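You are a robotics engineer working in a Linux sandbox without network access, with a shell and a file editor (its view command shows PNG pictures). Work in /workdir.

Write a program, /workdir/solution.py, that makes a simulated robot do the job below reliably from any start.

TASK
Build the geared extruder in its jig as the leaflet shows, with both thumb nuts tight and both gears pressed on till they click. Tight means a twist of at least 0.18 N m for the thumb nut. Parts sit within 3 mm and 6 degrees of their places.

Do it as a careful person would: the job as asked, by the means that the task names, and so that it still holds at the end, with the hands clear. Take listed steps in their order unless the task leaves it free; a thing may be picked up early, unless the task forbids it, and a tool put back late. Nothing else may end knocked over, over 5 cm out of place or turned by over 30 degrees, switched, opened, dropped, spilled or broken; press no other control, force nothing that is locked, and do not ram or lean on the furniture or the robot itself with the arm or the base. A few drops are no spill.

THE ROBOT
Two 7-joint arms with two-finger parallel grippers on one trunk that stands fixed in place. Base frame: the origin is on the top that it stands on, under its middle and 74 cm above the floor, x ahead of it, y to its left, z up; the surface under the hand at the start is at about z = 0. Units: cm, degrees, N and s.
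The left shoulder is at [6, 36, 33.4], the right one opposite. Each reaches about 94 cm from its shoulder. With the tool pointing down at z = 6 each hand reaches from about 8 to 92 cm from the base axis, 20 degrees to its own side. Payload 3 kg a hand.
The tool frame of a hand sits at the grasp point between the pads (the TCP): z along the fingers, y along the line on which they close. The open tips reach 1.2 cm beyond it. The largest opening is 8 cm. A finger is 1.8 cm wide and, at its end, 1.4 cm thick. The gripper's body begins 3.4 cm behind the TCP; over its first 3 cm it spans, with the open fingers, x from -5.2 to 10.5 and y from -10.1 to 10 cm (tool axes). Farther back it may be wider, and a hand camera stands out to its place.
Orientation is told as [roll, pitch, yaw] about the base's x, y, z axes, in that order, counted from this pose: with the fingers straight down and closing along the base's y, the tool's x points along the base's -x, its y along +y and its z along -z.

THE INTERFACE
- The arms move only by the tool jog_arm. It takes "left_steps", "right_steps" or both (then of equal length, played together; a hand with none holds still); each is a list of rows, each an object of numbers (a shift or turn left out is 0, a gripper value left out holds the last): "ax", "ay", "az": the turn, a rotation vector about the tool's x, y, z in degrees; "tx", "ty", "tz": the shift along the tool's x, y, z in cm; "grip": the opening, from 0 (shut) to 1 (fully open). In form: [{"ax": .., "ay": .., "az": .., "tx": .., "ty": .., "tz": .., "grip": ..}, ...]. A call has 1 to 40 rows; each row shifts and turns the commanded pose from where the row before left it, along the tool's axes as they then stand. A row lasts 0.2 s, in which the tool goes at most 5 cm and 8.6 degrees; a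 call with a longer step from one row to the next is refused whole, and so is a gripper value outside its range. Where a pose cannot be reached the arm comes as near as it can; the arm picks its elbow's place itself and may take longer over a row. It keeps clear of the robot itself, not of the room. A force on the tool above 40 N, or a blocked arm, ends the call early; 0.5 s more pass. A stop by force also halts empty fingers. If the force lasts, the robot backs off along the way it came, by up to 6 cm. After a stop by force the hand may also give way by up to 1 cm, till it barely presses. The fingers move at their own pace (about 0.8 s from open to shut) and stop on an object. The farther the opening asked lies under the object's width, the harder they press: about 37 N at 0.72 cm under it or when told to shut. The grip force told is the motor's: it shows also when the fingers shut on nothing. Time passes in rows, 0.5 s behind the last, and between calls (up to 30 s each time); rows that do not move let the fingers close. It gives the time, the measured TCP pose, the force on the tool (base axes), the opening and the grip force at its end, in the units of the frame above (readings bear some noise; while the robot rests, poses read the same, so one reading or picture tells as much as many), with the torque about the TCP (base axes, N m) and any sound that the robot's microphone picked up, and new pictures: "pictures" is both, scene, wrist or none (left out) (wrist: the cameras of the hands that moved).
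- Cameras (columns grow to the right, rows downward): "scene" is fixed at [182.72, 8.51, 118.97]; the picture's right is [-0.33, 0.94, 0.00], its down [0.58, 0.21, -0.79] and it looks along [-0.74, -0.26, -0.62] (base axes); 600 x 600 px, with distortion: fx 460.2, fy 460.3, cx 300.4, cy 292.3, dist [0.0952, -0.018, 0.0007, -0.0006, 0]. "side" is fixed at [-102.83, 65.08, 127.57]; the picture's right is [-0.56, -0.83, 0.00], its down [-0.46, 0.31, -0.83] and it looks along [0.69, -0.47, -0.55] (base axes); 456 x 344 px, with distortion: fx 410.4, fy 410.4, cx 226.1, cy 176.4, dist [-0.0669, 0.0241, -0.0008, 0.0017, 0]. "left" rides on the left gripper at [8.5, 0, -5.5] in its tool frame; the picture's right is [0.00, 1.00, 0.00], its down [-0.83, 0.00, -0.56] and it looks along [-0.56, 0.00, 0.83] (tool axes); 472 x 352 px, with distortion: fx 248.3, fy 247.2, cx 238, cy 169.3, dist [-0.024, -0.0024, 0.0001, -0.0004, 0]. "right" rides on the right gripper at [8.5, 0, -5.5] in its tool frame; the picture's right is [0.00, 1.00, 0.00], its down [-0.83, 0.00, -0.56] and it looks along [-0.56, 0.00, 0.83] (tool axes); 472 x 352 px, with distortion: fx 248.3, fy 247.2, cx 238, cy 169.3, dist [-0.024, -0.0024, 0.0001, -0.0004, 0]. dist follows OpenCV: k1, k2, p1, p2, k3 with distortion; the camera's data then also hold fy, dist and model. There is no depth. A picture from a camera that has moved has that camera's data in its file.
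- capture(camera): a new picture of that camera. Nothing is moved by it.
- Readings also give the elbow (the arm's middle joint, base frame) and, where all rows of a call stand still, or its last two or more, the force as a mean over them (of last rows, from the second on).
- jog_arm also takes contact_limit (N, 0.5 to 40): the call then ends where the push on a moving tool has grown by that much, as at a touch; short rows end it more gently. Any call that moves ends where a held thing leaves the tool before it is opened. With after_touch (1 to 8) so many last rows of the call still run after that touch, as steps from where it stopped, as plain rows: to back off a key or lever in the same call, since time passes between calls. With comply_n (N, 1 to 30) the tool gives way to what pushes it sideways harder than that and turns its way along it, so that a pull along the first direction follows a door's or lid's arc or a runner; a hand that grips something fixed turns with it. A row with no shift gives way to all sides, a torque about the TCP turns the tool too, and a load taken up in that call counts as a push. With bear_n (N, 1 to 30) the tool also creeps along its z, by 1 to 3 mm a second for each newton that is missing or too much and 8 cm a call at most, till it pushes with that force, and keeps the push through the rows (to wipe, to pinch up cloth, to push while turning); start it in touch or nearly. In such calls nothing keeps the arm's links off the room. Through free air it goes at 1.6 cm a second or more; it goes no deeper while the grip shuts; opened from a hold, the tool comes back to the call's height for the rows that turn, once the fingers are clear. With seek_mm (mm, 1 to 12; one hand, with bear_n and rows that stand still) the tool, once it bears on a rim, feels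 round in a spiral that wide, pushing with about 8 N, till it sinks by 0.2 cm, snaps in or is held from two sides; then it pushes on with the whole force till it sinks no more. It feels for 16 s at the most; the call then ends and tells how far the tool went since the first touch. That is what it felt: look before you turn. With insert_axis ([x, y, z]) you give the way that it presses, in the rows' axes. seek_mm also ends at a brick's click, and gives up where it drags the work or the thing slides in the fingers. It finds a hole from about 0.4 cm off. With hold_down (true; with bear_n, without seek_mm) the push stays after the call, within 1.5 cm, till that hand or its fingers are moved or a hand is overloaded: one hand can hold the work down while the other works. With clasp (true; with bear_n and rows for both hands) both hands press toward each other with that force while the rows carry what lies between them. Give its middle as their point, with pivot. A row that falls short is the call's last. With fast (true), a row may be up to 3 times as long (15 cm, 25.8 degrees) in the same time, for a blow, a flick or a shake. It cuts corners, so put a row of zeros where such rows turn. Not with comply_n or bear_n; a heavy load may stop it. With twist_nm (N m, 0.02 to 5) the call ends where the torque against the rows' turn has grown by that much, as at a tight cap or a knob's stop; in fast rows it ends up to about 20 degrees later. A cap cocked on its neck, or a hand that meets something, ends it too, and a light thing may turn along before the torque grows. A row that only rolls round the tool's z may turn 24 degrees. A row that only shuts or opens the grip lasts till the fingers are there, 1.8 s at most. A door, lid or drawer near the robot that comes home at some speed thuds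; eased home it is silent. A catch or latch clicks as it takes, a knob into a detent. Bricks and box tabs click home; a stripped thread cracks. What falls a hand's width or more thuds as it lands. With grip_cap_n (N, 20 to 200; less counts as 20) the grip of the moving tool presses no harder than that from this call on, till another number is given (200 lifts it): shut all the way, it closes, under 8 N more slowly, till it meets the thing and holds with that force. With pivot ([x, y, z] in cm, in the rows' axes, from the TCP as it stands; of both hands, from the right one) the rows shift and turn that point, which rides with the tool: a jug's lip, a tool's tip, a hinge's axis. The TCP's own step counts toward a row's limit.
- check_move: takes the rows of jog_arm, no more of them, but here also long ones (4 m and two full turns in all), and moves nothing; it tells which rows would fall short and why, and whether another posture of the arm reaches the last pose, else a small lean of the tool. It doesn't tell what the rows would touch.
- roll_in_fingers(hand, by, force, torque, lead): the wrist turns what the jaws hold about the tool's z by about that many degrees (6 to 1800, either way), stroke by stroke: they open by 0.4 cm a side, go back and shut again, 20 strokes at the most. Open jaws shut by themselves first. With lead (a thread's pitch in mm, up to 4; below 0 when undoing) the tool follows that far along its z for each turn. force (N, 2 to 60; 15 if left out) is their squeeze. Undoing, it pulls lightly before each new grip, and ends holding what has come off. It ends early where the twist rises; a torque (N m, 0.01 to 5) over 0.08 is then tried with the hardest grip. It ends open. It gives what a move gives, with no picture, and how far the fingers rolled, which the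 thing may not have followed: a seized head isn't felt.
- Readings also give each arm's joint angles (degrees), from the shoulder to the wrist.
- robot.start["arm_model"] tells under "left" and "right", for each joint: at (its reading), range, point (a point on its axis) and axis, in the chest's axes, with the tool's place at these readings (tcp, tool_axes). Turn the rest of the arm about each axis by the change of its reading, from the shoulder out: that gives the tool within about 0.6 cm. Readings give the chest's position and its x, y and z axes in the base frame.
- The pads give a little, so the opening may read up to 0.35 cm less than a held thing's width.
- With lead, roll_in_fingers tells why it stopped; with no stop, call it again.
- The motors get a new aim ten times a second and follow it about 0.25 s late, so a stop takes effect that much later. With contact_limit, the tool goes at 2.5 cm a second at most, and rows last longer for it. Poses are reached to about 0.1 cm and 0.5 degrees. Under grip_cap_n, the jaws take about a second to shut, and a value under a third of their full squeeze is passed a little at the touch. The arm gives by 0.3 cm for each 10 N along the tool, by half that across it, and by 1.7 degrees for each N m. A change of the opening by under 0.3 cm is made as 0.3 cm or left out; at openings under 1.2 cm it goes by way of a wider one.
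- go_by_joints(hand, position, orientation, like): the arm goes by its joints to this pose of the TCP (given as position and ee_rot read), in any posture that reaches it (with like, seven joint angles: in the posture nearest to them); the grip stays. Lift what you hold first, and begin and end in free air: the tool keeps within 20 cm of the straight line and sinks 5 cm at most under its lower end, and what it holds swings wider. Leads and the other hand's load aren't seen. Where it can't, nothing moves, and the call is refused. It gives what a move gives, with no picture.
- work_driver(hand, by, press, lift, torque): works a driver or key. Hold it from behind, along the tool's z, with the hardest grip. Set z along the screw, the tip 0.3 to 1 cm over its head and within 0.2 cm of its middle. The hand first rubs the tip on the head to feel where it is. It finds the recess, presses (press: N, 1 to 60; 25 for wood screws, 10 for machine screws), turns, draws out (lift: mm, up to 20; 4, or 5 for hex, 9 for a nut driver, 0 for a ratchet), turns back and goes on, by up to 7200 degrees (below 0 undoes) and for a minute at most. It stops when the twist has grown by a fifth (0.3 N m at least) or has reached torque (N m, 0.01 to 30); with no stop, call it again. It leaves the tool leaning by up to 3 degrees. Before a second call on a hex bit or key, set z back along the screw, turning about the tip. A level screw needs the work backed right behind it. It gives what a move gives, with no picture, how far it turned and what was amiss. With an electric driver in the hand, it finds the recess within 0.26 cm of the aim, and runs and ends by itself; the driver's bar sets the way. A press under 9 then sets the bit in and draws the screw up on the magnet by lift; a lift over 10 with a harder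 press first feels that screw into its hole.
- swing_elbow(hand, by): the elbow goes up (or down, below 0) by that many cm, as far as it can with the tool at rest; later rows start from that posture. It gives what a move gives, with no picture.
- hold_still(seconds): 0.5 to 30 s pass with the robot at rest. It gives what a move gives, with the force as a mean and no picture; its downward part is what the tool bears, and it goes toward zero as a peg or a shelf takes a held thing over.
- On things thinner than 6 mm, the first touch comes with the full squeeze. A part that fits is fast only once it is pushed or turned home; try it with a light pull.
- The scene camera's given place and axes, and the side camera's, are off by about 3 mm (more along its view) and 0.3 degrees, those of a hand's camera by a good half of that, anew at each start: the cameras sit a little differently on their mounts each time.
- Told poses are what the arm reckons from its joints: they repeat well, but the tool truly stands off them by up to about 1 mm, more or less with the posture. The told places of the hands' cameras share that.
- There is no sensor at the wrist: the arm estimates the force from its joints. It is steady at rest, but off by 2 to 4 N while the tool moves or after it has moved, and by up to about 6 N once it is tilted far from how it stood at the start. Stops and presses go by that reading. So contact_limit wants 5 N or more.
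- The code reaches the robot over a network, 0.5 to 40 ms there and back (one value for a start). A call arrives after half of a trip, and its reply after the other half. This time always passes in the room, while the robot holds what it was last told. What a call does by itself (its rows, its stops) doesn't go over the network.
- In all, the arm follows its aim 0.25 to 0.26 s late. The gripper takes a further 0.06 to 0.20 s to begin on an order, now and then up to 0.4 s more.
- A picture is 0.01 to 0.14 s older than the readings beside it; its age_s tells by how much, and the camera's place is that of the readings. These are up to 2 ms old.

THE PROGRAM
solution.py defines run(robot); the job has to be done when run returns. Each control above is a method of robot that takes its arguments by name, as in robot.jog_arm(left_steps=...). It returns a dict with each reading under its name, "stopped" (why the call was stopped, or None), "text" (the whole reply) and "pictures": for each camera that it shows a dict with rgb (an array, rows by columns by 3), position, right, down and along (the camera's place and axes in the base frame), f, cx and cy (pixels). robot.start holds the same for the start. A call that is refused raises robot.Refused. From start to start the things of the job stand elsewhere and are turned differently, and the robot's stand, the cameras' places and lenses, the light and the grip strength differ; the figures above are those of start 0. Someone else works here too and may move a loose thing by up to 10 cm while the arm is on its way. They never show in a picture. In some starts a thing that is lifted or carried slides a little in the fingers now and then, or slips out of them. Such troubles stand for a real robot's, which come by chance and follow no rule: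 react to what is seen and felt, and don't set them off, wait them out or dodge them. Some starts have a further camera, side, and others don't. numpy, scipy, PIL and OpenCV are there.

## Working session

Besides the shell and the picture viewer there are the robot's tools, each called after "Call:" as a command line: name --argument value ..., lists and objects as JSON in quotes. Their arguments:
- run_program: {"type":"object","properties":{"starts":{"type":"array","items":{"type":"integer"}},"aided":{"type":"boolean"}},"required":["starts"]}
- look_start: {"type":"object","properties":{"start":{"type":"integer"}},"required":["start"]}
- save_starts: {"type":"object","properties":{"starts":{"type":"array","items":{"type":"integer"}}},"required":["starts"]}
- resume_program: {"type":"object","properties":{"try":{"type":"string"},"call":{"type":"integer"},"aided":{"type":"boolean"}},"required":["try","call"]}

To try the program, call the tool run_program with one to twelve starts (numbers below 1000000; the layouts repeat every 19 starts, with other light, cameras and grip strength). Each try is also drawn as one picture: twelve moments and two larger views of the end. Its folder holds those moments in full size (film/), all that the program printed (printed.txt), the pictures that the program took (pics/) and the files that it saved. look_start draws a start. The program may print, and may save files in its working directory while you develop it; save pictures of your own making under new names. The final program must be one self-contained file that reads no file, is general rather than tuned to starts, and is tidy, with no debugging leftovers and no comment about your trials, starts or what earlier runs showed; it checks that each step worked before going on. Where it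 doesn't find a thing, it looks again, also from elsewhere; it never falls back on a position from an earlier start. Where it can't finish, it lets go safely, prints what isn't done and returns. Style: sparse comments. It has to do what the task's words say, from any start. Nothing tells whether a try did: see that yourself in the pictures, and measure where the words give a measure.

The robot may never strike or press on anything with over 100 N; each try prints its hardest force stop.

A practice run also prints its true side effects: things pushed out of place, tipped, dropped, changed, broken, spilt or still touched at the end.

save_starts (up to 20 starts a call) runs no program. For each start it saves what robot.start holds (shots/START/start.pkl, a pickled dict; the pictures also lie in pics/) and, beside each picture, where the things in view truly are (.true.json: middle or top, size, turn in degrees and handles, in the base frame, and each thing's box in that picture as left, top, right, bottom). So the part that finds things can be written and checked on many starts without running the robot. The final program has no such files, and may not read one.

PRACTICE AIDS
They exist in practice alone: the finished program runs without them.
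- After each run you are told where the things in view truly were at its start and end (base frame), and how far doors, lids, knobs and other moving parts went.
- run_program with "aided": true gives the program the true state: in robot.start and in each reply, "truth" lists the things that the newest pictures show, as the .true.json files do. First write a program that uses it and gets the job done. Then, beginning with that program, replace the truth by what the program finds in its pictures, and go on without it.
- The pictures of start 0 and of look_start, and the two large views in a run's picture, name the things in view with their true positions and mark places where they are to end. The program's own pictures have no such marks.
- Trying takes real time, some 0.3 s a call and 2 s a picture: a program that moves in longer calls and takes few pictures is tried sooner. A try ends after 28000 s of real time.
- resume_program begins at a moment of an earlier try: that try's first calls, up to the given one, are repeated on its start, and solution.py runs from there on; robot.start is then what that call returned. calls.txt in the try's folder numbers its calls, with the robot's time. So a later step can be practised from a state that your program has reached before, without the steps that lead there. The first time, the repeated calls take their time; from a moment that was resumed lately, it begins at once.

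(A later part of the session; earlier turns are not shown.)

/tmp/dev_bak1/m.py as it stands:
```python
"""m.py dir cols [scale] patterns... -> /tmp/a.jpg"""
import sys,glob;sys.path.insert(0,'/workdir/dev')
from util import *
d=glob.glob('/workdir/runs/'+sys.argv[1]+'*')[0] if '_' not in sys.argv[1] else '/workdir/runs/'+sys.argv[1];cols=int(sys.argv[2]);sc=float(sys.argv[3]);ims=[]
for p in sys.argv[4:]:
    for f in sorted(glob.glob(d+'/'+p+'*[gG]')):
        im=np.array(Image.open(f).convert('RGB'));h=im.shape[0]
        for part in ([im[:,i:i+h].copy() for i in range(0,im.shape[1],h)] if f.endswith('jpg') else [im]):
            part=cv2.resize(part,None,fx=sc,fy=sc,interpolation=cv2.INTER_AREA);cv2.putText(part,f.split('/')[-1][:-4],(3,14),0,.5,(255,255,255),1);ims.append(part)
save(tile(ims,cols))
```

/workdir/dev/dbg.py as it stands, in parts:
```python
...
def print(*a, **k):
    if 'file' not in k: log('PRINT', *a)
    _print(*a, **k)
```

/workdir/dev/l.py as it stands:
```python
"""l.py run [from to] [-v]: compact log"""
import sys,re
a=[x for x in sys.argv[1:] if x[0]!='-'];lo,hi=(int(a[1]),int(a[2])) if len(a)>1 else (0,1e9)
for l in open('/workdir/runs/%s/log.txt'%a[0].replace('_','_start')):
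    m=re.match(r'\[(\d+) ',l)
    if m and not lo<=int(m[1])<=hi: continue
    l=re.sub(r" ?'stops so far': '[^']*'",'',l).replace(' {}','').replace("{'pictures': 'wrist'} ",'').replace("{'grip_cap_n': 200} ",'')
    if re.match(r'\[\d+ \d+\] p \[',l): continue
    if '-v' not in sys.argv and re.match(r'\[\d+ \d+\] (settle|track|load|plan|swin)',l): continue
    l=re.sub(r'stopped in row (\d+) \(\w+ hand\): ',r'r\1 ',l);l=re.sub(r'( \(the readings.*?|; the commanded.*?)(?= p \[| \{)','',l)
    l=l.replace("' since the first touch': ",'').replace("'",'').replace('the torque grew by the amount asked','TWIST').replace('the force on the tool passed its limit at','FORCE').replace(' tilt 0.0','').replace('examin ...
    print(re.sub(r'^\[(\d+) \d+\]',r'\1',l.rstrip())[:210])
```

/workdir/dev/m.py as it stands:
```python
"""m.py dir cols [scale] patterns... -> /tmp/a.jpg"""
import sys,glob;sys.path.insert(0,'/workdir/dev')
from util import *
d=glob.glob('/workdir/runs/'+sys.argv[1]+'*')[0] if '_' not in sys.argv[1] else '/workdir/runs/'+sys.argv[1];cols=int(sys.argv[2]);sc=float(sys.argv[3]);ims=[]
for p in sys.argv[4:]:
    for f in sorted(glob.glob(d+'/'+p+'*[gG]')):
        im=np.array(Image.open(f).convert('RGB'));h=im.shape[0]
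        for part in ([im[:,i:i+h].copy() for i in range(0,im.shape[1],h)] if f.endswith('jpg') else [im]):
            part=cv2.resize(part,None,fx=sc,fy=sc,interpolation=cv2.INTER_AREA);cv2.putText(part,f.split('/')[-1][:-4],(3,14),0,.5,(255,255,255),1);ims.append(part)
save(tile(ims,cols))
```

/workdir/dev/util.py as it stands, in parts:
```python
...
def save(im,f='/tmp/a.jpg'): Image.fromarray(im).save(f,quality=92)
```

```bash
cd /workdir; cat dev/p2_kit.py; python3 - <<'E'
from PIL import Image
a=Image.open('runs/026_start3/d499_ex.jpg');b=Image.open('runs/026_start8/d430_ex.jpg')
print(a.size,b.size)
im=Image.new('RGB',(max(a.width,b.width),a.height+b.height));im.paste(a,(0,0));im.paste(b,(0,a.height));im.save('/tmp/a.jpg')
E
```

```text
# ---------------------------------------------------------------- the kit
# The kit's axes: origin under the frame's middle, x toward the motor's end, y toward FRONT.

BOARD = 0.8
DECK, POST_TOP, STUD_TOP, COVER_TOP = 2.2, 4.4, 5.65, 5.0
MOTOR_X, SHAFT_X, STUDS_X = 3.19, -1.31, (-6.52, 6.61)
PIVOT, SOCKET, IDLER_PIN = (-3.71, -2.1), (-1.81, 2.25), (0.32, 2.1)
ALONG_X, ALONG_Y = pose(R=rot(EY * 90)), pose(R=rot(EX * -90))


def frame_shape():
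    s = Shape(0.2)
    s.box(-7.77, 0.97, -2.96, 2.96, 0, DECK, edges="")
    s.box(5.41, 7.77, -2.96, 2.96, 0, DECK, edges="")
    for y in (-2.96, 2.21):
        s.box(0.9, 5.5, y, y + 0.75, 0, DECK, edges="")
    s.box(0.9, 5.5, -2.3, 2.3, 0, 0.5, edges="")
    s.loop(level(rectangle(-7.77, 7.77, -2.96, 2.96), DECK))
    s.loop(level(rectangle(0.97, 5.41, -2.21, 2.21), DECK))
    s.cylinder(1.495, DECK, 2.6, SHAFT_X, edges="t")
    s.ring(1.235, 2.6, SHAFT_X)
    x, y = SOCKET
    s.box(x - 0.93, x + 0.93, y - 0.73, y + 0.73, DECK, 2.71, edges="t")
    s.loop(level(rectangle(x - 0.77, x + 0.77, y - 0.57, y + 0.57), 2.71))
    for x in STUDS_X:
        s.cylinder(0.795, DECK, POST_TOP, x)
        s.cylinder(0.3, POST_TOP, STUD_TOP, x, edges="s")
    s.cylinder(0.3, DECK, 3.55, *PIVOT, edges="s")
    s.cylinder(0.2, 3.55, 3.7, *PIVOT, edges="t")
    s.box(-7.27, -6.88, 1.2, 2.82, DECK, 3.24, edges="ts")
    for y in (1.24, 2.77):
        s.box(-6.88, -5.06, y - 0.08, y + 0.08, DECK, 2.61, edges="t")
    return s


def board_shape():
    s = Shape(0.5)
    s.box(-34, 34, -24.5, 9.5, -BOARD, 0, edges="t")
    for x0, x1, y0, y1 in ((13.9, 19.1, -1.6, 3.6), (21.4, 23.6, -17.9, -16.1)):
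        for wall in ((x0, x1, y0, y0 + 0.3), (x0, x1, y1 - 0.3, y1), (x0, x0 + 0.3, y0, y1), (x1 - 0.3, x1, y0, y1)):
            s.box(*wall, 0, 0.45, edges="t")
    s.box(21.2, 22.8, 0.3, 1.7, 0, 0.9, edges="t")
    for y in (3.2, -2.6):
        s.box(26.2, 29.6, y - 0.35, y + 0.35, 0, 0.8, edges="t")
    for x in (-4.4, 4.4):
        s.box(x - 0.4, x + 0.4, -17.8, -12.2, 0, 1.0, edges="t")
    for x in (-8.45, 6.1):
        for y in (-3.65, 1.6):
            s.box(x, x + 2.35, y, y + 2.05, 0, 0.7, edges="")
    s.cylinder(0.89, 0, 0.9, 16.5, -9)
    for x in (22.5, 28):
        s.cylinder(0.6, 0, 0.8, x, -9)
        s.cylinder(0.3, 0.8, 1.4, x, -9)
    for x, y in ((-23.5, 2), (-16.5, 2), (-16.5, -6), (-24, -14)):
        s.cylinder(0.28, 0, 0.6, x, y)
    return s


def leaflet_shape():
    """Origin at the middle of its lower edge; it leans back toward -y."""
    s = Shape(0.6)
    s.box(-21, 21, -29.7, 0, -0.4, 0, at=pose(R=rot(EX * -62)), edges="t")
    return s


def finger_shape(gap):
    """The fingers, in the tool's axes."""
    s = Shape()
    for turn in spins(2):
        at = turn @ pose(EY * gap / 2, np.c_[EY, EZ, EX])
        s.box(0, 1.5, -0.55, 1.2, -0.9, 0.9, at=at, edges="")
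        s.prism(np.array([[0.8, -3.4], [2.7, -3.4], [2.7, -2], [1.5, -0.2], [0.5, -0.5]]), -1.05, 1.05, at, "")
    return s


def motor_shape():
    s = Shape()
    a, c = 1.99, 1.86
    outline = np.array([[a, -c], [a, c], [c, a], [-c, a], [-a, c], [-a, -c], [-c, -a], [c, -a]])
    s.prism(outline, 0.06, 0.95, edges="b")
    s.prism(outline, 0.95, 3.05, tint=True)
    s.prism(outline, 3.05, 3.76, edges="t")
    s.cylinder(1.08, 3.76, 4.04, edges="t")
    s.cylinder(0.245, 4.04, 6.35, edges="ts")
    for x, y in rectangle(-1.55, 1.55, -1.55, 1.55):
        s.ring(0.13, 3.87, x, y)
    return s


def bearing_shape():
    s = Shape(0.12)
    s.cylinder(1.19, 0, 0.8)
    s.cylinder(0.98, -0.004, 0.804, edges="", tint=True)
    s.cylinder(0.6, -0.008, 0.808, edges="")
    for z in (0, 0.8):
        for radius in (0.98, 0.6, 0.39):
            s.ring(radius, z)
    return s


def shaft_shape():
    s = Shape(0.1)
    s.cylinder(0.385, 0, 0.9, edges="bs")
    s.cylinder(0.6, 0.9, 1.9, tint=True)
    s.cylinder(0.385, 1.9, 4.8, edges="ts")
    return s


def idler_shape():
    s = Shape(0.12)
    s.box(-0.7, 0.7, -0.69, 6.4, 0, 0.8, tint=True)
    s.box(-0.7, 0.58, 5.3, 6.38, 0.8, 1.99, edges="ts", tint=True)
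    s.cylinder(0.372, 0.8, 1.7, *IDLER_PIN, edges="bs")
    s.cylinder(0.3, 1.7, 1.82, *IDLER_PIN, edges="t")
    for z in (0, 0.8):
        s.ring(0.325, z)
    return s


def guide_shape():
    s = Shape(0.1)
    s.box(-0.7, 0.7, -0.5, 0.5, 0, 2.0, tint=True)
    fitting = shifted(ALONG_Y, (-0.25, 0, 1.24))
    s.cylinder(0.44, 0.5, 1.15, at=fitting, edges="s")
    s.cylinder(0.32, 1.15, 1.53, at=fitting, edges="ts")
    return s


def spring_shape():
    s = Shape(0.1)
    s.cylinder(0.55, -1.0, 1.0, at=ALONG_X, tint=True)
    return s


def cover_shape():
    s = Shape(0.2)
    s.box(-7.8, 7.8, -2.2, 2.2, 0, 0.6)
    for x, radius in ((STUDS_X[0], 0.37), (STUDS_X[1], 0.37), (SHAFT_X, 0.47), (MOTOR_X, 1.2)):
        s.ring(radius, 0.6, x)
    return s


def nut_shape():
    s = Shape(0.12)
    s.cylinder(0.7, 0, 0.5, edges="bs", tint=True)
    s.cylinder(1.3, 0.5, 1.5, tint=True)
    for z in (0, 1.5):
        s.ring(0.32, z)
    return s


def gear_shape(teeth, root, tip, hub, bore):
    s = Shape(0.13)
    s.cylinder(root, 0, 1.0, edges="", tint=True)
    s.cylinder(hub, 1.0, 2.1, edges="ts", tint=True)
    for z in (0, 2.1):
        s.ring(bore, z)
    tooth = np.array([[root - 0.03, -0.19], [tip, -0.05], [tip, 0.05], [root - 0.03, 0.19]])
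    for i in range(teeth):
        at = pose(yaw=360 * i / teeth)
        s.prism(tooth, 0, 1.0, at, edges="", tint=True)
        for z, flank in product((0, 1.0), (tooth[:2], tooth[2:])):
            s.line(*apply(at, level(flank, z)))
    return s


def spins(n, axis=EZ):
    return [pose(R=rot(axis * 360 * i / n)) for i in range(n)]


class Kind:
    """A kind of part. A grip is (middle, closing axis, width, half sizes of the gripped faces, cost)."""

    def __init__(self, name, shape, colour, period=360, yaws=24, alike=None, grips=(), fallen=()):
        self.name, self.shape, self.colour, self.grips = name, shape, colour, grips
        self.sure = 0.3 if any(shape.tinted) else 0.2
        self.period, self.alike = period, alike or spins(1)
        self.upright = [rot(EZ * period * i / yaws) for i in range(yaws)]
        self.rests = [np.eye(3)] + [rot(turn) for turn in fallen]
        self.fallen = [S[:3, :3] @ rest for rest in self.rests[1:] for S in spins(24)]


ON_SIDE, OVER = EY * 90, EY * 180
FRAME = Kind("frame", frame_shape(), "grey", yaws=72)
KIT_BOARD = Kind("board", board_shape(), None)
LEAFLET = Kind("leaflet", leaflet_shape(), None)
MOTOR = Kind("motor", motor_shape(), "black", 90, 9, spins(4),
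             [((0, 0, 2.8), EY, 4.2, (0.9, 0, 0.95), 0)], [ON_SIDE])
BEARING = Kind("bearing", bearing_shape(), "red", 0, 1,
               [S @ F for S in spins(24) for F in (pose(), pose(EZ * 0.8, rot(OVER)))],
               [((0, 0, 0.4), EY, 2.4, (0, 0, 0.4), 0)], [ON_SIDE])
SHAFT = Kind("drive shaft", shaft_shape(), "yellow", 0, 1, spins(24),
             [((0, 0, 3.6), EY, 0.77, (0, 0, 0.9), 0)], [ON_SIDE])
IDLER = Kind("idler arm", idler_shape(), "red", 360, 36, None,
             [((0, 0, 0.4), EX, 1.4, (0, 0.7, 0.4), 0), ((0, 2.6, 0.4), EX, 1.4, (0, 0.9, 0.4), 0.3),
              ((-0.06, 5.85, 1.4), EY, 1.1, (0.6, 0, 0.6), 1.5)], [ON_SIDE, -ON_SIDE, OVER])
GUIDE = Kind("filament guide", guide_shape(), "green", 360, 24, None,
             [((0, 0, 1.4), EX, 1.4, (0, 0.5, 0.6), 0), ((-0.25, 0.55, 1.25), EY, 2.1, (0.3, 0, 0.3), 1.0)],
             [ON_SIDE, -ON_SIDE, EX * 90, OVER])
SPRING = Kind("spring", spring_shape(), "coil", 180, 18, [S @ F for S in spins(24, EX) for F in spins(2)],
              [((0, 0, 0), EX, 2.2, (0, 0.45, 0.45), 0), ((0, 0, 0), EY, 1.2, (0.9, 0, 0), 0)], [ON_SIDE])
COVER = Kind("cover plate", cover_shape(), "grey", 360, 72, None, [((0.6, 0, 0.3), EY, 4.4, (0.9, 0, 0.3), 0)])
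NUT = Kind("thumb nut", nut_shape(), "black", 0, 1, spins(24),
           [((0, 0, 1.0), EY, 2.6, (0, 0, 0.5), 0)], [ON_SIDE, OVER])
PINION = Kind("small gear", gear_shape(11, 0.88, 1.28, 0.75, 0.26), "yellow", 360 / 11, 4, spins(11),
              [((0, 0, 1.55), EY, 1.5, (0, 0, 0.55), 0)], [ON_SIDE, OVER])
WHEEL = Kind("large gear", gear_shape(34, 3.17, 3.58, 1.2, 0.395), "orange", 360 / 34, 4, spins(34),
             [((0, 0, 1.55), EY, 2.4, (0, 0, 0.55), 0)], [OVER])


class Body:
    def __init__(self, kind, T, shape=None):
        self.kind, self.shape, self.T = kind, shape or kind.shape, T
        self.seat = None  # its pose in the kit's axes, once it is built in
        self.worked = 0  # how often it was pressed or tightened where it is

    def middle(self):
        return apply(self.T, self.shape.middle())

(1040, 520) (1040, 520)
```

View /tmp/a.jpg

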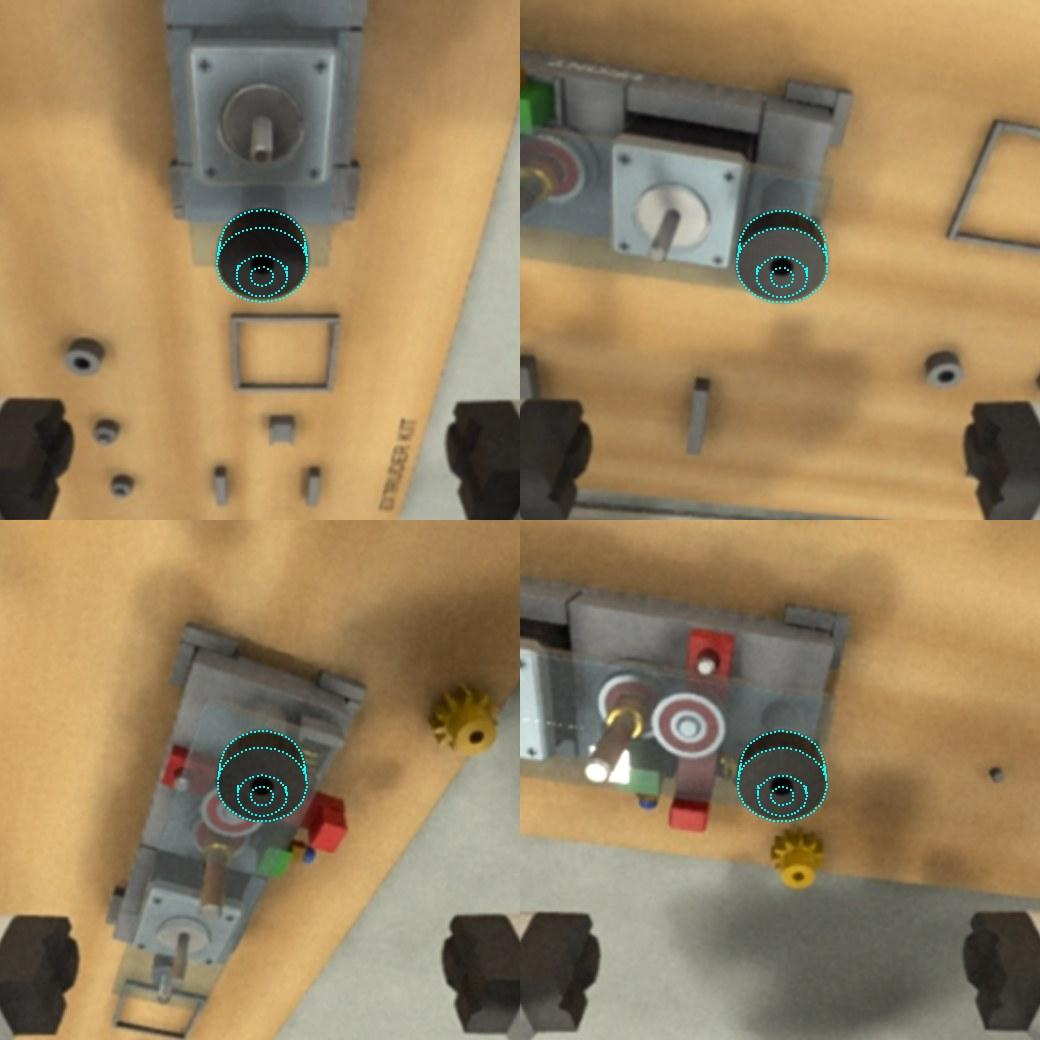

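```bash
cd /workdir && grep -E "^\[(32|61|74) " runs/026_start3/log.txt | cut -c1-200; python3 dev/l.py 026_5 0 5000 -v | awk '/STEP 5/{f=1} f' | grep -v settle | head -75
```

```text
[32 84] PRINT motor: the fingers did not close on it
[32 84] >> recover
[61 150] PRINT motor: the fingers did not close on it
[61 150] >> recover
[74 180] PRINT motor: the fingers did not close on it
[74 180] >> recover
197 === STEP 5 idler arm real 876
201 track frame 0.55 moved [0.04 0.01 0.] 0.0
201 ex idler arm 0.71 [43.99 4.02 2.98] yaw -1.6 | true [44.1 6.8 4.0] yaw 179.0 tilt 0 err [-0.03 0.07 -0.03]
201 MISFIT [0.03 -0.02 0.] kit [-3.72 -2.07 2.18] yaw -1.4
201 === STEP 6 spring real 884
201 plan 2.49 left gap 3.6 yaw 10 lean 11 direct
207 ex spring 0.19 [65.3 8.95 1.3] yaw 0.0 | true [71.4 15.3 1.4] yaw -7.0 tilt 128 err [-6.1 -6.35 -0.1]
207 >> search
209 swin {hand: left by: 30} p [66.25 5.12 20.92] F [-1.0 1.5 -0.4] Tz 0.04 gap 7.96
212 spot spring 0.65 [71.5 15.3 1.25] yaw 0.0 tilt 28.0
216 ex spring 0.63 [71.42 15.28 1.4] yaw 173.5 tilt 15.0 | true [71.4 15.3 1.4] yaw -7.0 tilt 128 err [0.02 -0.02 0.]
216 plan 0.08 left gap 3.6 yaw -97 lean 0 direct
218 track spring 0.48 moved [-0.02 0.01 -0.] 0.0
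224 load gap 2.11 score 0.53 change [0. 0. 0.] [0. 0. 0.] | true [71.4 15.3 4.3] yaw -7.0 tilt 127 err [-0.03 -0.05 0.07]
226 load gap 2.11 score 0.46 change [0.02 -0. 0.] [0. -0. -0.01] | true [42.1 8.1 6.7] yaw 0.0 tilt 127 err [0.03 0.04 0.01]
226 track frame 0.64 moved [0.02 -0.03 0.] 0.0
228 inserted None at [0.07 -0. 0.58] yaw 0.1 tilt 0.1
235 track frame 0.59 moved [0. -0.03 -0.] 0.0
235 ex spring 0.55 [42.28 7.97 3.45] yaw -3.0 | true [42.2 8.0 3.6] yaw 0.0 tilt 127 err [0.08 -0.03 -0.15]
235 MISFIT [0.15 -0.15 2.85] kit [-5.46 1.94 2.65] yaw -2.8
235 === STEP 7 filament guide real 964
235 plan 0.09 left gap 2.8 yaw -59 lean 0 direct
239 ex filament guide 0.72 [65.82 -11.01 0.82] yaw 32.7 | true [65.5 -10.5 1.8] yaw -146.0 tilt 0 err [0.04 -0.08 0.02]
239 plan 0.12 left gap 2.8 yaw -57 lean 0 direct
241 track filament guide 0.74 moved [-0.02 -0.02 0.] -0.4
247 load gap 1.29 score 0.72 change [0.06 0.01 0.] [0. -0.01 0.02] | true [65.5 -10.5 4.8] yaw -148.0 tilt 1 err [0.03 -0.08 -0.01]
249 load gap 1.29 score 0.64 change [0.03 0.01 0.] [0. -0. 0.01] | true [45.9 8.9 6.6] yaw -180.0 tilt 1 err [0.05 -0.1 -0.03]
249 track frame 0.65 moved [0.01 0.02 -0.] 0.1
251 inserted None at [-0.02 -0.04 0.2] yaw -0.1 tilt 0.3
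258 track frame 0.54 moved [-0.02 0.02 -0.] -0.1
258 ex filament guide 0.59 [45.91 8.25 3.03] yaw -0.9 | true [45.9 8.8 4.0] yaw 180.0 tilt 0 err [0.02 -0.04 0.03]
258 MISFIT [0.06 0.03 0.79] kit [-1.82 2.19 2.23] yaw -0.8
258 === STEP 8 spring real 1038
262 track frame 0.50 moved [0.02 -0.03 0.] 0.0
262 ex spring 0.54 [42.07 8.05 3.79] yaw 177.0 | true [42.2 8.0 3.6] yaw 0.0 tilt 127 err [-0.13 0.05 0.19]
262 MISFIT [0.09 0.19 2.92] kit [-5.68 2.02 2.99] yaw 177.1
262 >> press
267 {bear_n: 1} p [42.18 8.71 5.6] F [0.0 0.5 1.2] Tz -0.09 gap 0.0
273 track frame 0.34 moved [-0.07 0.1 -0.] -0.1
273 ex spring 0.55 [42.13 8.32 3.97] yaw -2.2 tilt 4.8 | true [42.1 8.3 3.8] yaw 0.0 tilt 94 err [0.03 0.02 0.17]
273 MISFIT [0.18 0.37 5.18] kit [-5.56 2.18 3.17] yaw -2.0 tilt 4.8
273 >> press
276 TOUCH p [42.15 8.77 7.49] F [-0.4 1.9 -0.2] Tz 0.1 gap 0.0
276 PRINT spring: the fingers met something on their way down
276 >> recover
283 track frame 0.38 moved [0.07 -0.21 0.] -0.0
283 ex spring 0.57 [42.3 8.06 3.59] yaw -0.0 tilt 15.0 | true [42.2 8.1 3.7] yaw 0.0 tilt 111 err [0.1 -0.04 -0.11]
283 MISFIT [0.19 -0. 0.22] kit [-5.45 2.12 2.8] yaw 0.2 tilt 15.0
283 === STEP 9 cover plate real 1117
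283 plan 0.34 left gap 5.8 yaw -0 lean 0 direct
287 ex cover plate 0.43 [47.7 -8.99 1.83] yaw -0.0 | true [47.7 -9.0 2.1] yaw 180.0 tilt 0 err [-0. 0.01 0.03]
287 plan 0.34 left gap 5.8 yaw -0 lean 0 direct
289 track cover plate 0.43 moved [-0.04 0.02 0.] -0.1
295 load gap 4.33 score 0.47 change [-0. 0.02 0.] [-0. -0.02 0.09] | true [47.7 -9.0 5.0] yaw -180.0 tilt 0 err [-0.03 0.04 0.04]
297 load gap 4.33 score 0.49 change [-0. 0. 0.] [0. 0.01 -0.02] | true [47.8 5.9 10.2] yaw 180.0 tilt 1 err [0.01 0.02 0.]
297 track frame 0.20 moved [-0.14 -0.2 0.] 0.0
299 TOUCH p [48.3 5.88 9.23] F [-1.0 2.1 0.6] Tz 0.02 gap 4.33
302 load gap 4.33 score 0.48 change [0. -0. 0.] [0. 0.01 0.01] | true [47.7 5.8 10.1] yaw 179.0 tilt 0 err [0.02 0.05 0.07]
302 track frame 0.20 moved [-0.17 0.05 -0.] -0.1
303 TOUCH p [48.21 5.88 9.21] F [-1.1 -0.1 1.3] Tz -0.07 gap 4.33
304 {bear_n: 9 seek_mm: 3} {[0.22 0.06 0.0]} p [48.49 5.92 9.23] F [-1.9 2.7 9.5] Tz 0.05 gap 4.33
305 {bear_n: 1} p [48.47 5.96 9.24] F [-1.9 1.2 2.0] Tz 0.07 gap 4.33
308 load gap 4.33 score 0.51 change [0. 0. 0.] [0. 0.05 -0.01] | true [47.8 5.9 10.1] yaw 180.0 tilt 1 err [-0.05 0. 0.05]
308 track frame 0.19 moved [-0.15 -0.19 0.] 0.0
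310 TOUCH p [48.29 5.84 9.24] F [-0.8 1.7 0.9] Tz 0.07 gap 4.33
311 PRINT cover plate: it does not go in
311 >> recover
312 >> set_down
314 load gap 4.33 score 0.42 change [-0. -0. 0.] [-0. 0.02 -0.01] | true [37.7 -4.0 3.0] yaw -180.0 tilt 1 err [-0. 0. 0.08]
315 TOUCH p [38.37 -4.09 2.75] F [-0.7 0.6 1.7] Tz -0.11 gap 4.33
316 TOUCH p [38.32 -4.07 2.72] F [-1.0 1.6 1.5] Tz -0.09 gap 4.33
319 plan 1.06 left gap 5.8 yaw 0 lean 0 direct
323 ex cover plate 0.48 [37.78 -4.13 1.34] yaw -0.0 tilt 13.4 | true [37.8 -4.1 1.6] yaw 180.0 tilt 13 err [-0.02 0.04 0.03]
323 plan 2.78 left gap 5.8 yaw -0 lean 1 direct
325 track cover plate 0.47 moved [0. 0.01 0.] -0.1
```

```bash
cd /workdir && python3 dev/l.py 026_11 0 5000 -v | awk '/STEP 5/{f=1} f' | grep -v settle | head -60
```

```text
220 === STEP 5 idler arm real 937
224 track frame 0.58 moved [0.02 -0. 0.] -0.0
224 ex idler arm 0.73 [44.04 3.92 2.96] yaw 0.5 | true [44.0 6.8 4.0] yaw -179.0 tilt 0 err [0.01 -0.03 -0.04]
224 MISFIT [0.04 -0.03 0.] kit [-3.74 -2.09 2.17] yaw 0.7
224 >> square_idler
236 track frame 0.56 moved [-0. 0.01 -0.] -0.0
236 ex idler arm 0.70 [44.04 3.97 3.] yaw -1.7 | true [44.1 6.8 4.0] yaw 179.0 tilt 0 err [0.02 0.02 -0.01]
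236 MISFIT [0.05 -0. 0.] kit [-3.74 -2.06 2.2] yaw -1.5
236 === STEP 6 spring real 974
236 plan 6.94 right gap 3.6 yaw 178 lean 31 tips [0. 0.6 0.] via [58.77 -1.98 1.35] yaw 180.0
240 ex spring 0.56 [83.29 -1.34 0.08] yaw 93.4 tilt 5.0 | true [83.3 -1.3 0.6] yaw 91.0 tilt 0 err [-0.01 -0.04 -0.52]
240 plan 8.05 right gap 3.6 yaw -176 lean 25 tips [0. -0.6 0.2] via [58.77 -1.98 1.35] yaw 0.0
242 track spring 0.50 moved [-0.2 -0.01 0.] 0.2
248 load gap 2.10 score 0.41 change [-0.03 0.01 -0.09] [-0. 5. 0.01] | true [83.3 -1.3 3.6] yaw 93.0 tilt 1 err [-0.33 -0.03 -0.45]
248 >> set_down
250 load gap 2.10 score 0.56 change [0.02 0.02 0.] [-0. -0. 0.01] | true [58.8 -2.3 3.7] yaw -1.0 tilt 30 err [-0.05 0.42 -0.26]
252 TOUCH p [58.84 -2.64 2.36] F [0.5 0.0 1.9] Tz -0.19 gap 2.1
255 plan 0.63 left gap 3.6 yaw -90 lean 0 direct
261 ex spring 0.67 [58.85 -2.18 1.43] yaw -3.1 tilt 13.6 | true [58.8 -2.2 1.4] yaw -1.0 tilt 10 err [0.05 0.02 0.03]
261 plan 0.21 left gap 3.6 yaw -94 lean 7 direct
263 track spring 0.56 moved [-0. -0.01 0.] -0.2
269 load gap 2.10 score 0.51 change [-0.03 -0. -0.] [0. -0. -0.] | true [59.2 -2.2 4.5] yaw -2.0 tilt 10 err [-0.01 -0.05 -0.06]
271 load gap 2.10 score 0.43 change [0. 0. -0.21] [-0. 3. 0.01] | true [42.1 8.0 6.7] yaw 2.0 tilt 6 err [0.04 -0.05 0.19]
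271 track frame 0.61 moved [-0.02 0.01 0.] 0.1
273 TOUCH p [42.19 8.35 5.34] F [1.8 -0.5 2.2] Tz -0.08 gap 2.1
274 {bear_n: 9 seek_mm: 3} {[-0.21 0.01 0.01]} p [41.99 8.37 5.38] F [7.3 -6.4 10.5] Tz -0.12 gap 2.1
275 {bear_n: 1} p [41.99 8.43 5.38] F [9.2 -6.5 2.7] Tz -0.28 gap 2.1
278 load gap 2.10 score 0.36 change [0. 0. 0.] [-0. -0. 0.01] | true [42.2 8.1 6.5] yaw 1.0 tilt 3 err [-0.01 -0.11 0.16]
278 track frame 0.58 moved [-0.22 0.09 -0.] 0.1
280 TOUCH p [41.99 8.49 5.46] F [1.2 -0.6 2.7] Tz -0.07 gap 2.1
281 {bear_n: 9 seek_mm: 3} {[-0.03 -0.23 0.0]} p [42.02 8.23 5.45] F [-0.9 -1.4 7.5] Tz -0.12 gap 2.1
282 {bear_n: 1} p [41.9 8.38 5.48] F [-0.7 -1.1 3.0] Tz -0.13 gap 2.1
285 load gap 2.10 score 0.45 change [0.01 -0. 0.19] [-0. -5. 0.01] | true [42.0 8.1 6.5] yaw 1.0 tilt 3 err [0.02 -0.02 -0.06]
285 track frame 0.60 moved [0.01 -0.02 0.] 0.1
287 inserted None at [-0.04 -0.05 0.76] yaw 0.2
294 track frame 0.55 moved [0. 0.03 -0.] 0.0
294 ex spring 0.58 [41.84 8.15 4.32] yaw 169.6 tilt 11.5 | true [41.9 8.0 4.1] yaw 0.0 tilt 28 err [-0.06 0.15 0.22]
294 MISFIT [0.12 0.72 15.57] kit [-5.71 2.04 3.52] yaw 169.4 tilt 11.5
294 plan 5.44 right gap 3.6 yaw 80 lean 12 tips [0. 0. 0.2] via [34.78 -5.04 1.35] yaw 0.0
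300 track frame 0.57 moved [0.03 -0.06 -0.] 0.0
300 ex spring 0.60 [41.93 8. 4.18] yaw 4.8 tilt 25.1 | true [41.9 8.0 4.1] yaw 0.0 tilt 28 err [0.03 0. 0.08]
300 MISFIT [0.07 0.58 22.59] kit [-5.65 1.95 3.38] yaw 4.7 tilt 25.1
300 plan NONE
300 PRINT spring: the fingers cannot get at it
300 >> recover
307 track frame 0.55 moved [-0.02 -0.01 0.] -0.1
307 ex spring 0.60 [41.91 8.09 4.01] yaw 3.3 tilt 36.1 | true [41.9 8.0 4.1] yaw 0.0 tilt 28 err [0.01 0.09 -0.09]
307 plan NONE
307 PRINT spring: the fingers cannot get at it
307 >> recover
310 plan NONE
314 track frame 0.57 moved [0.01 -0.02 -0.] 0.0
314 ex spring 0.58 [41.93 8.12 3.99] yaw -2.1 tilt 36.0 | true [41.9 8.0 4.1] yaw 0.0 tilt 28 err [0.03 0.12 -0.11]
314 plan NONE
314 PRINT spring: the fingers cannot get at it
314 >> recover
317 plan NONE
321 track frame 0.56 moved [-0.01 0. 0.] 0.0
321 ex spring 0.57 [41.97 8.11 4.07] yaw -4.8 tilt 33.0 | true [41.9 8.0 4.1] yaw 0.0 tilt 28 err [0.07 0.11 -0.03]
321 plan NONE
```

```bash
cd /workdir && grep -E "^\[(26[2-9]|27[0-9]) " runs/026_start5/log.txt | cut -c1-200; sed -n 262,272p runs/026_start5/calls.txt | cut -c1-250; python3 dev/m.py 026_start5 2 0.75 d262_tr d273_tr d283_tr d297_tr; cat dev/hooks.py
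```

```text
[262 661] track frame 0.50 moved [0.02 -0.03 0.] 0.0
[262 661] examine spring 0.54 [42.07 8.05 3.79] yaw 177.0 tilt 0.0 | true [42.2 8.0 3.6] yaw 0.0 tilt 127 err [-0.13 0.05 0.19]
[262 661] MISFIT [0.09 0.19 2.92] kit [-5.68 2.02 2.99] yaw 177.1 tilt 0.0
[262 661] >> press
[265 673] settle [9 0 4 2]
[265 673] settle
[267 677] {'bear_n': 1} p [42.18 8.71 5.6] F [0.0 0.5 1.2] Tz -0.09 gap 0.0
[273 687] track frame 0.34 moved [-0.07 0.1 -0.] -0.1
[273 687] examine spring 0.55 [42.13 8.32 3.97] yaw -2.2 tilt 4.8 | true [42.1 8.3 3.8] yaw 0.0 tilt 94 err [0.03 0.02 0.17]
[273 687] MISFIT [0.18 0.37 5.18] kit [-5.56 2.18 3.17] yaw -2.0 tilt 4.8
[273 687] >> press
[276 696] TOUCH p [42.15 8.77 7.49] F [-0.4 1.9 -0.2] Tz 0.1 gap 0.0
[276 696] settle [6 -7 142 2]
[276 696] PRINT spring: the fingers met something on their way down
[276 696] >> recover
262 660.7 s jog_arm
263 669.3 s jog_arm
264 670.8 s jog_arm
265 672.7 s jog_arm
266 675.0 s jog_arm
267 677.3 s jog_arm
268 679.4 s jog_arm
269 681.1 s jog_arm
270 682.4 s jog_arm
271 683.1 s jog_arm
272 686.5 s jog_arm
@hook(Builder, '__init__')
def _(orig, b, robot): orig(b, robot); D['b'] = b
@hook(Arm, 'look')
def _(orig, a):
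    v = orig(a); v.meta = (D.setdefault('pics', 0), a.T, a.gap, a.side, np.median(a.woods, 0)); D['pics'] += 1; return v
def event(name, part, views):
    b = D['b']; EVENTS.append((name, b.world.parts.index(part) if part in b.world.parts else getattr(part, 'name', None), [v.meta for v in views], dump(b), D['truth']))
@hook(Builder, 'advance')
def _(orig, b, part, step):
    if b.entered(part, step): log('MISFIT', np.array(misfit(part, b.seat_of(step))), 'kit', brief(inv(b.world.frame.T) @ part.T))
    return orig(b, part, step)
@hook(Builder, 'locate')
def _(orig, b, *a):
    keep(b); pickle.dump(EVENTS, open('events.pkl', 'wb'))
    if time.time() - D['t0'] > LIMIT: log('TIME LIMIT'); raise SystemExit
    return orig(b, *a)
for _n in ('press', 'tighten', 'square_idler', 'right_guide', 'recover', 'search', 'caught', 'set_down'):
    @hook(Builder, _n)
    def _(orig, b, *a, n=_n): log('>>', n); return orig(b, *a)
@hook(World, 'examine')
def _(orig, w, part, views):
    event('examine', part, views)
    sc, T = orig(w, part, views); log('examine', part.kind.name, '%.2f' % sc, brief(T), terr(part.kind, T)); snap('ex', views, [(part, T)]); return sc, T
@hook(World, 'spot')
def _(orig, w, kind, *a, **k):
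    event('spot', kind, a[0]); sc, T = orig(w, kind, *a, **k); log('spot', kind.name, '%.2f' % sc, brief(T) if T is not None else None); return sc, T
@hook(World, 'track')
def _(orig, w, body, views, *a, **k):
    event('track', body, views); sc, T = orig(w, body, views, *a, **k); log('track', body.kind.name, '%.2f' % sc, 'moved', T[:3, 3] - body.T[:3, 3], '%.1f' % yaw_of(T @ inv(body.T)))
    load = D['b'].arm.load
    snap('tr', views, ([(load, load.T)] if load else []) + [(body, T)]); return sc, T
@hook(Arm, 'feel')
def _(orig, a, T, *r):
    o = orig(a, T, *r); D.setdefault('errs', []).append(np.rint(np.r_[(a.T[:3, 3] - T[:3, 3]) * 100, norm(rotvec(a.T @ inv(T))) * 10]).astype(int).tolist()); return o
@hook(Arm, 'settle')
def _(orig, a, *r):
    D['errs'] = []; o = orig(a, *r); log('settle', *D['errs']); return o
@hook(Builder, 'calibrate')
def _(orig, b, *r):
    orig(b, *r); log('calibrated', b.arm.side, brief(b.world.frame.T), 'mount', b.arm.mount[:3, 3])
@hook(Builder, 'plan')
def _(orig, b, *a):
    p, g, rest = orig(b, *a)
    if p.arm is None: log('plan NONE'); return p, g, rest
    log('plan %.2f' % p.cost, p.arm.side, 'gap %.1f yaw %.0f lean %.0f' % (p.gap, yaw_of(p.pick[:3, :3] @ DOWN), lean_of(p.pick)), 'direct' if rest is None else 'tips %s via ' % apply(g, EZ * 1.2) + brief(rest)); return p, g, rest
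@hook(Builder, 'check_load')
def _(orig, b, view):
    a = b.arm; event('load', a.load, [view]); h = a.held; r = orig(b, view); p = a.load; m = p.shape.middle()
    log('load gap %.2f' % a.gap, 'score %.2f' % match(b.world.sights([view], p.kind, p.middle(), p), p.T)[0], 'change', apply(a.held, m) - apply(h, m), rotvec(a.held @ inv(h)), terr(p.kind, p.T)); snap('ld', [view], [(p, p.T)]); return r
@hook(Builder, 'insert')
def _(orig, b, step, *a):
    keep(b); r = orig(b, step, *a); log('inserted', r, 'at', brief(inv(b.seat_of(step)) @ b.arm.T @ b.arm.held)); return r
@hook(Builder, 'build')
def _(orig, b, step):
    D['order'] = D.get('order', -1) + 1
    if D['order'] < D.get('skip', 0): return
    if D['order'] >= STOP: raise SystemExit
    log('=== STEP', D['order'], step.name, 'real %.0f' % (time.time() - D['t0'])); return orig(b, step)
@hook(Builder, 'find_kit')
def _(orig, b):
    if STATE: restore(b, pickle.loads(zlib.decompress(base64.b64decode(STATE))))
    else: orig(b)
    if 'experiment' in globals(): experiment(b); raise SystemExit
_run = run
def run(robot):
    try: _run(Spy(robot))
    except SystemExit: pass
    except Exception as e: traceback.print_exc(file=LOG); print(repr(e))
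    pickle.dump(EVENTS, open('events.pkl', 'wb')); print('built', len(D['b'].built))
    if D['b'].world: keep(D['b'])
    log('END real %.0f cpu %.0f' % (time.time() - D['t0'], time.process_time()), 'built', len(D['b'].built))
```

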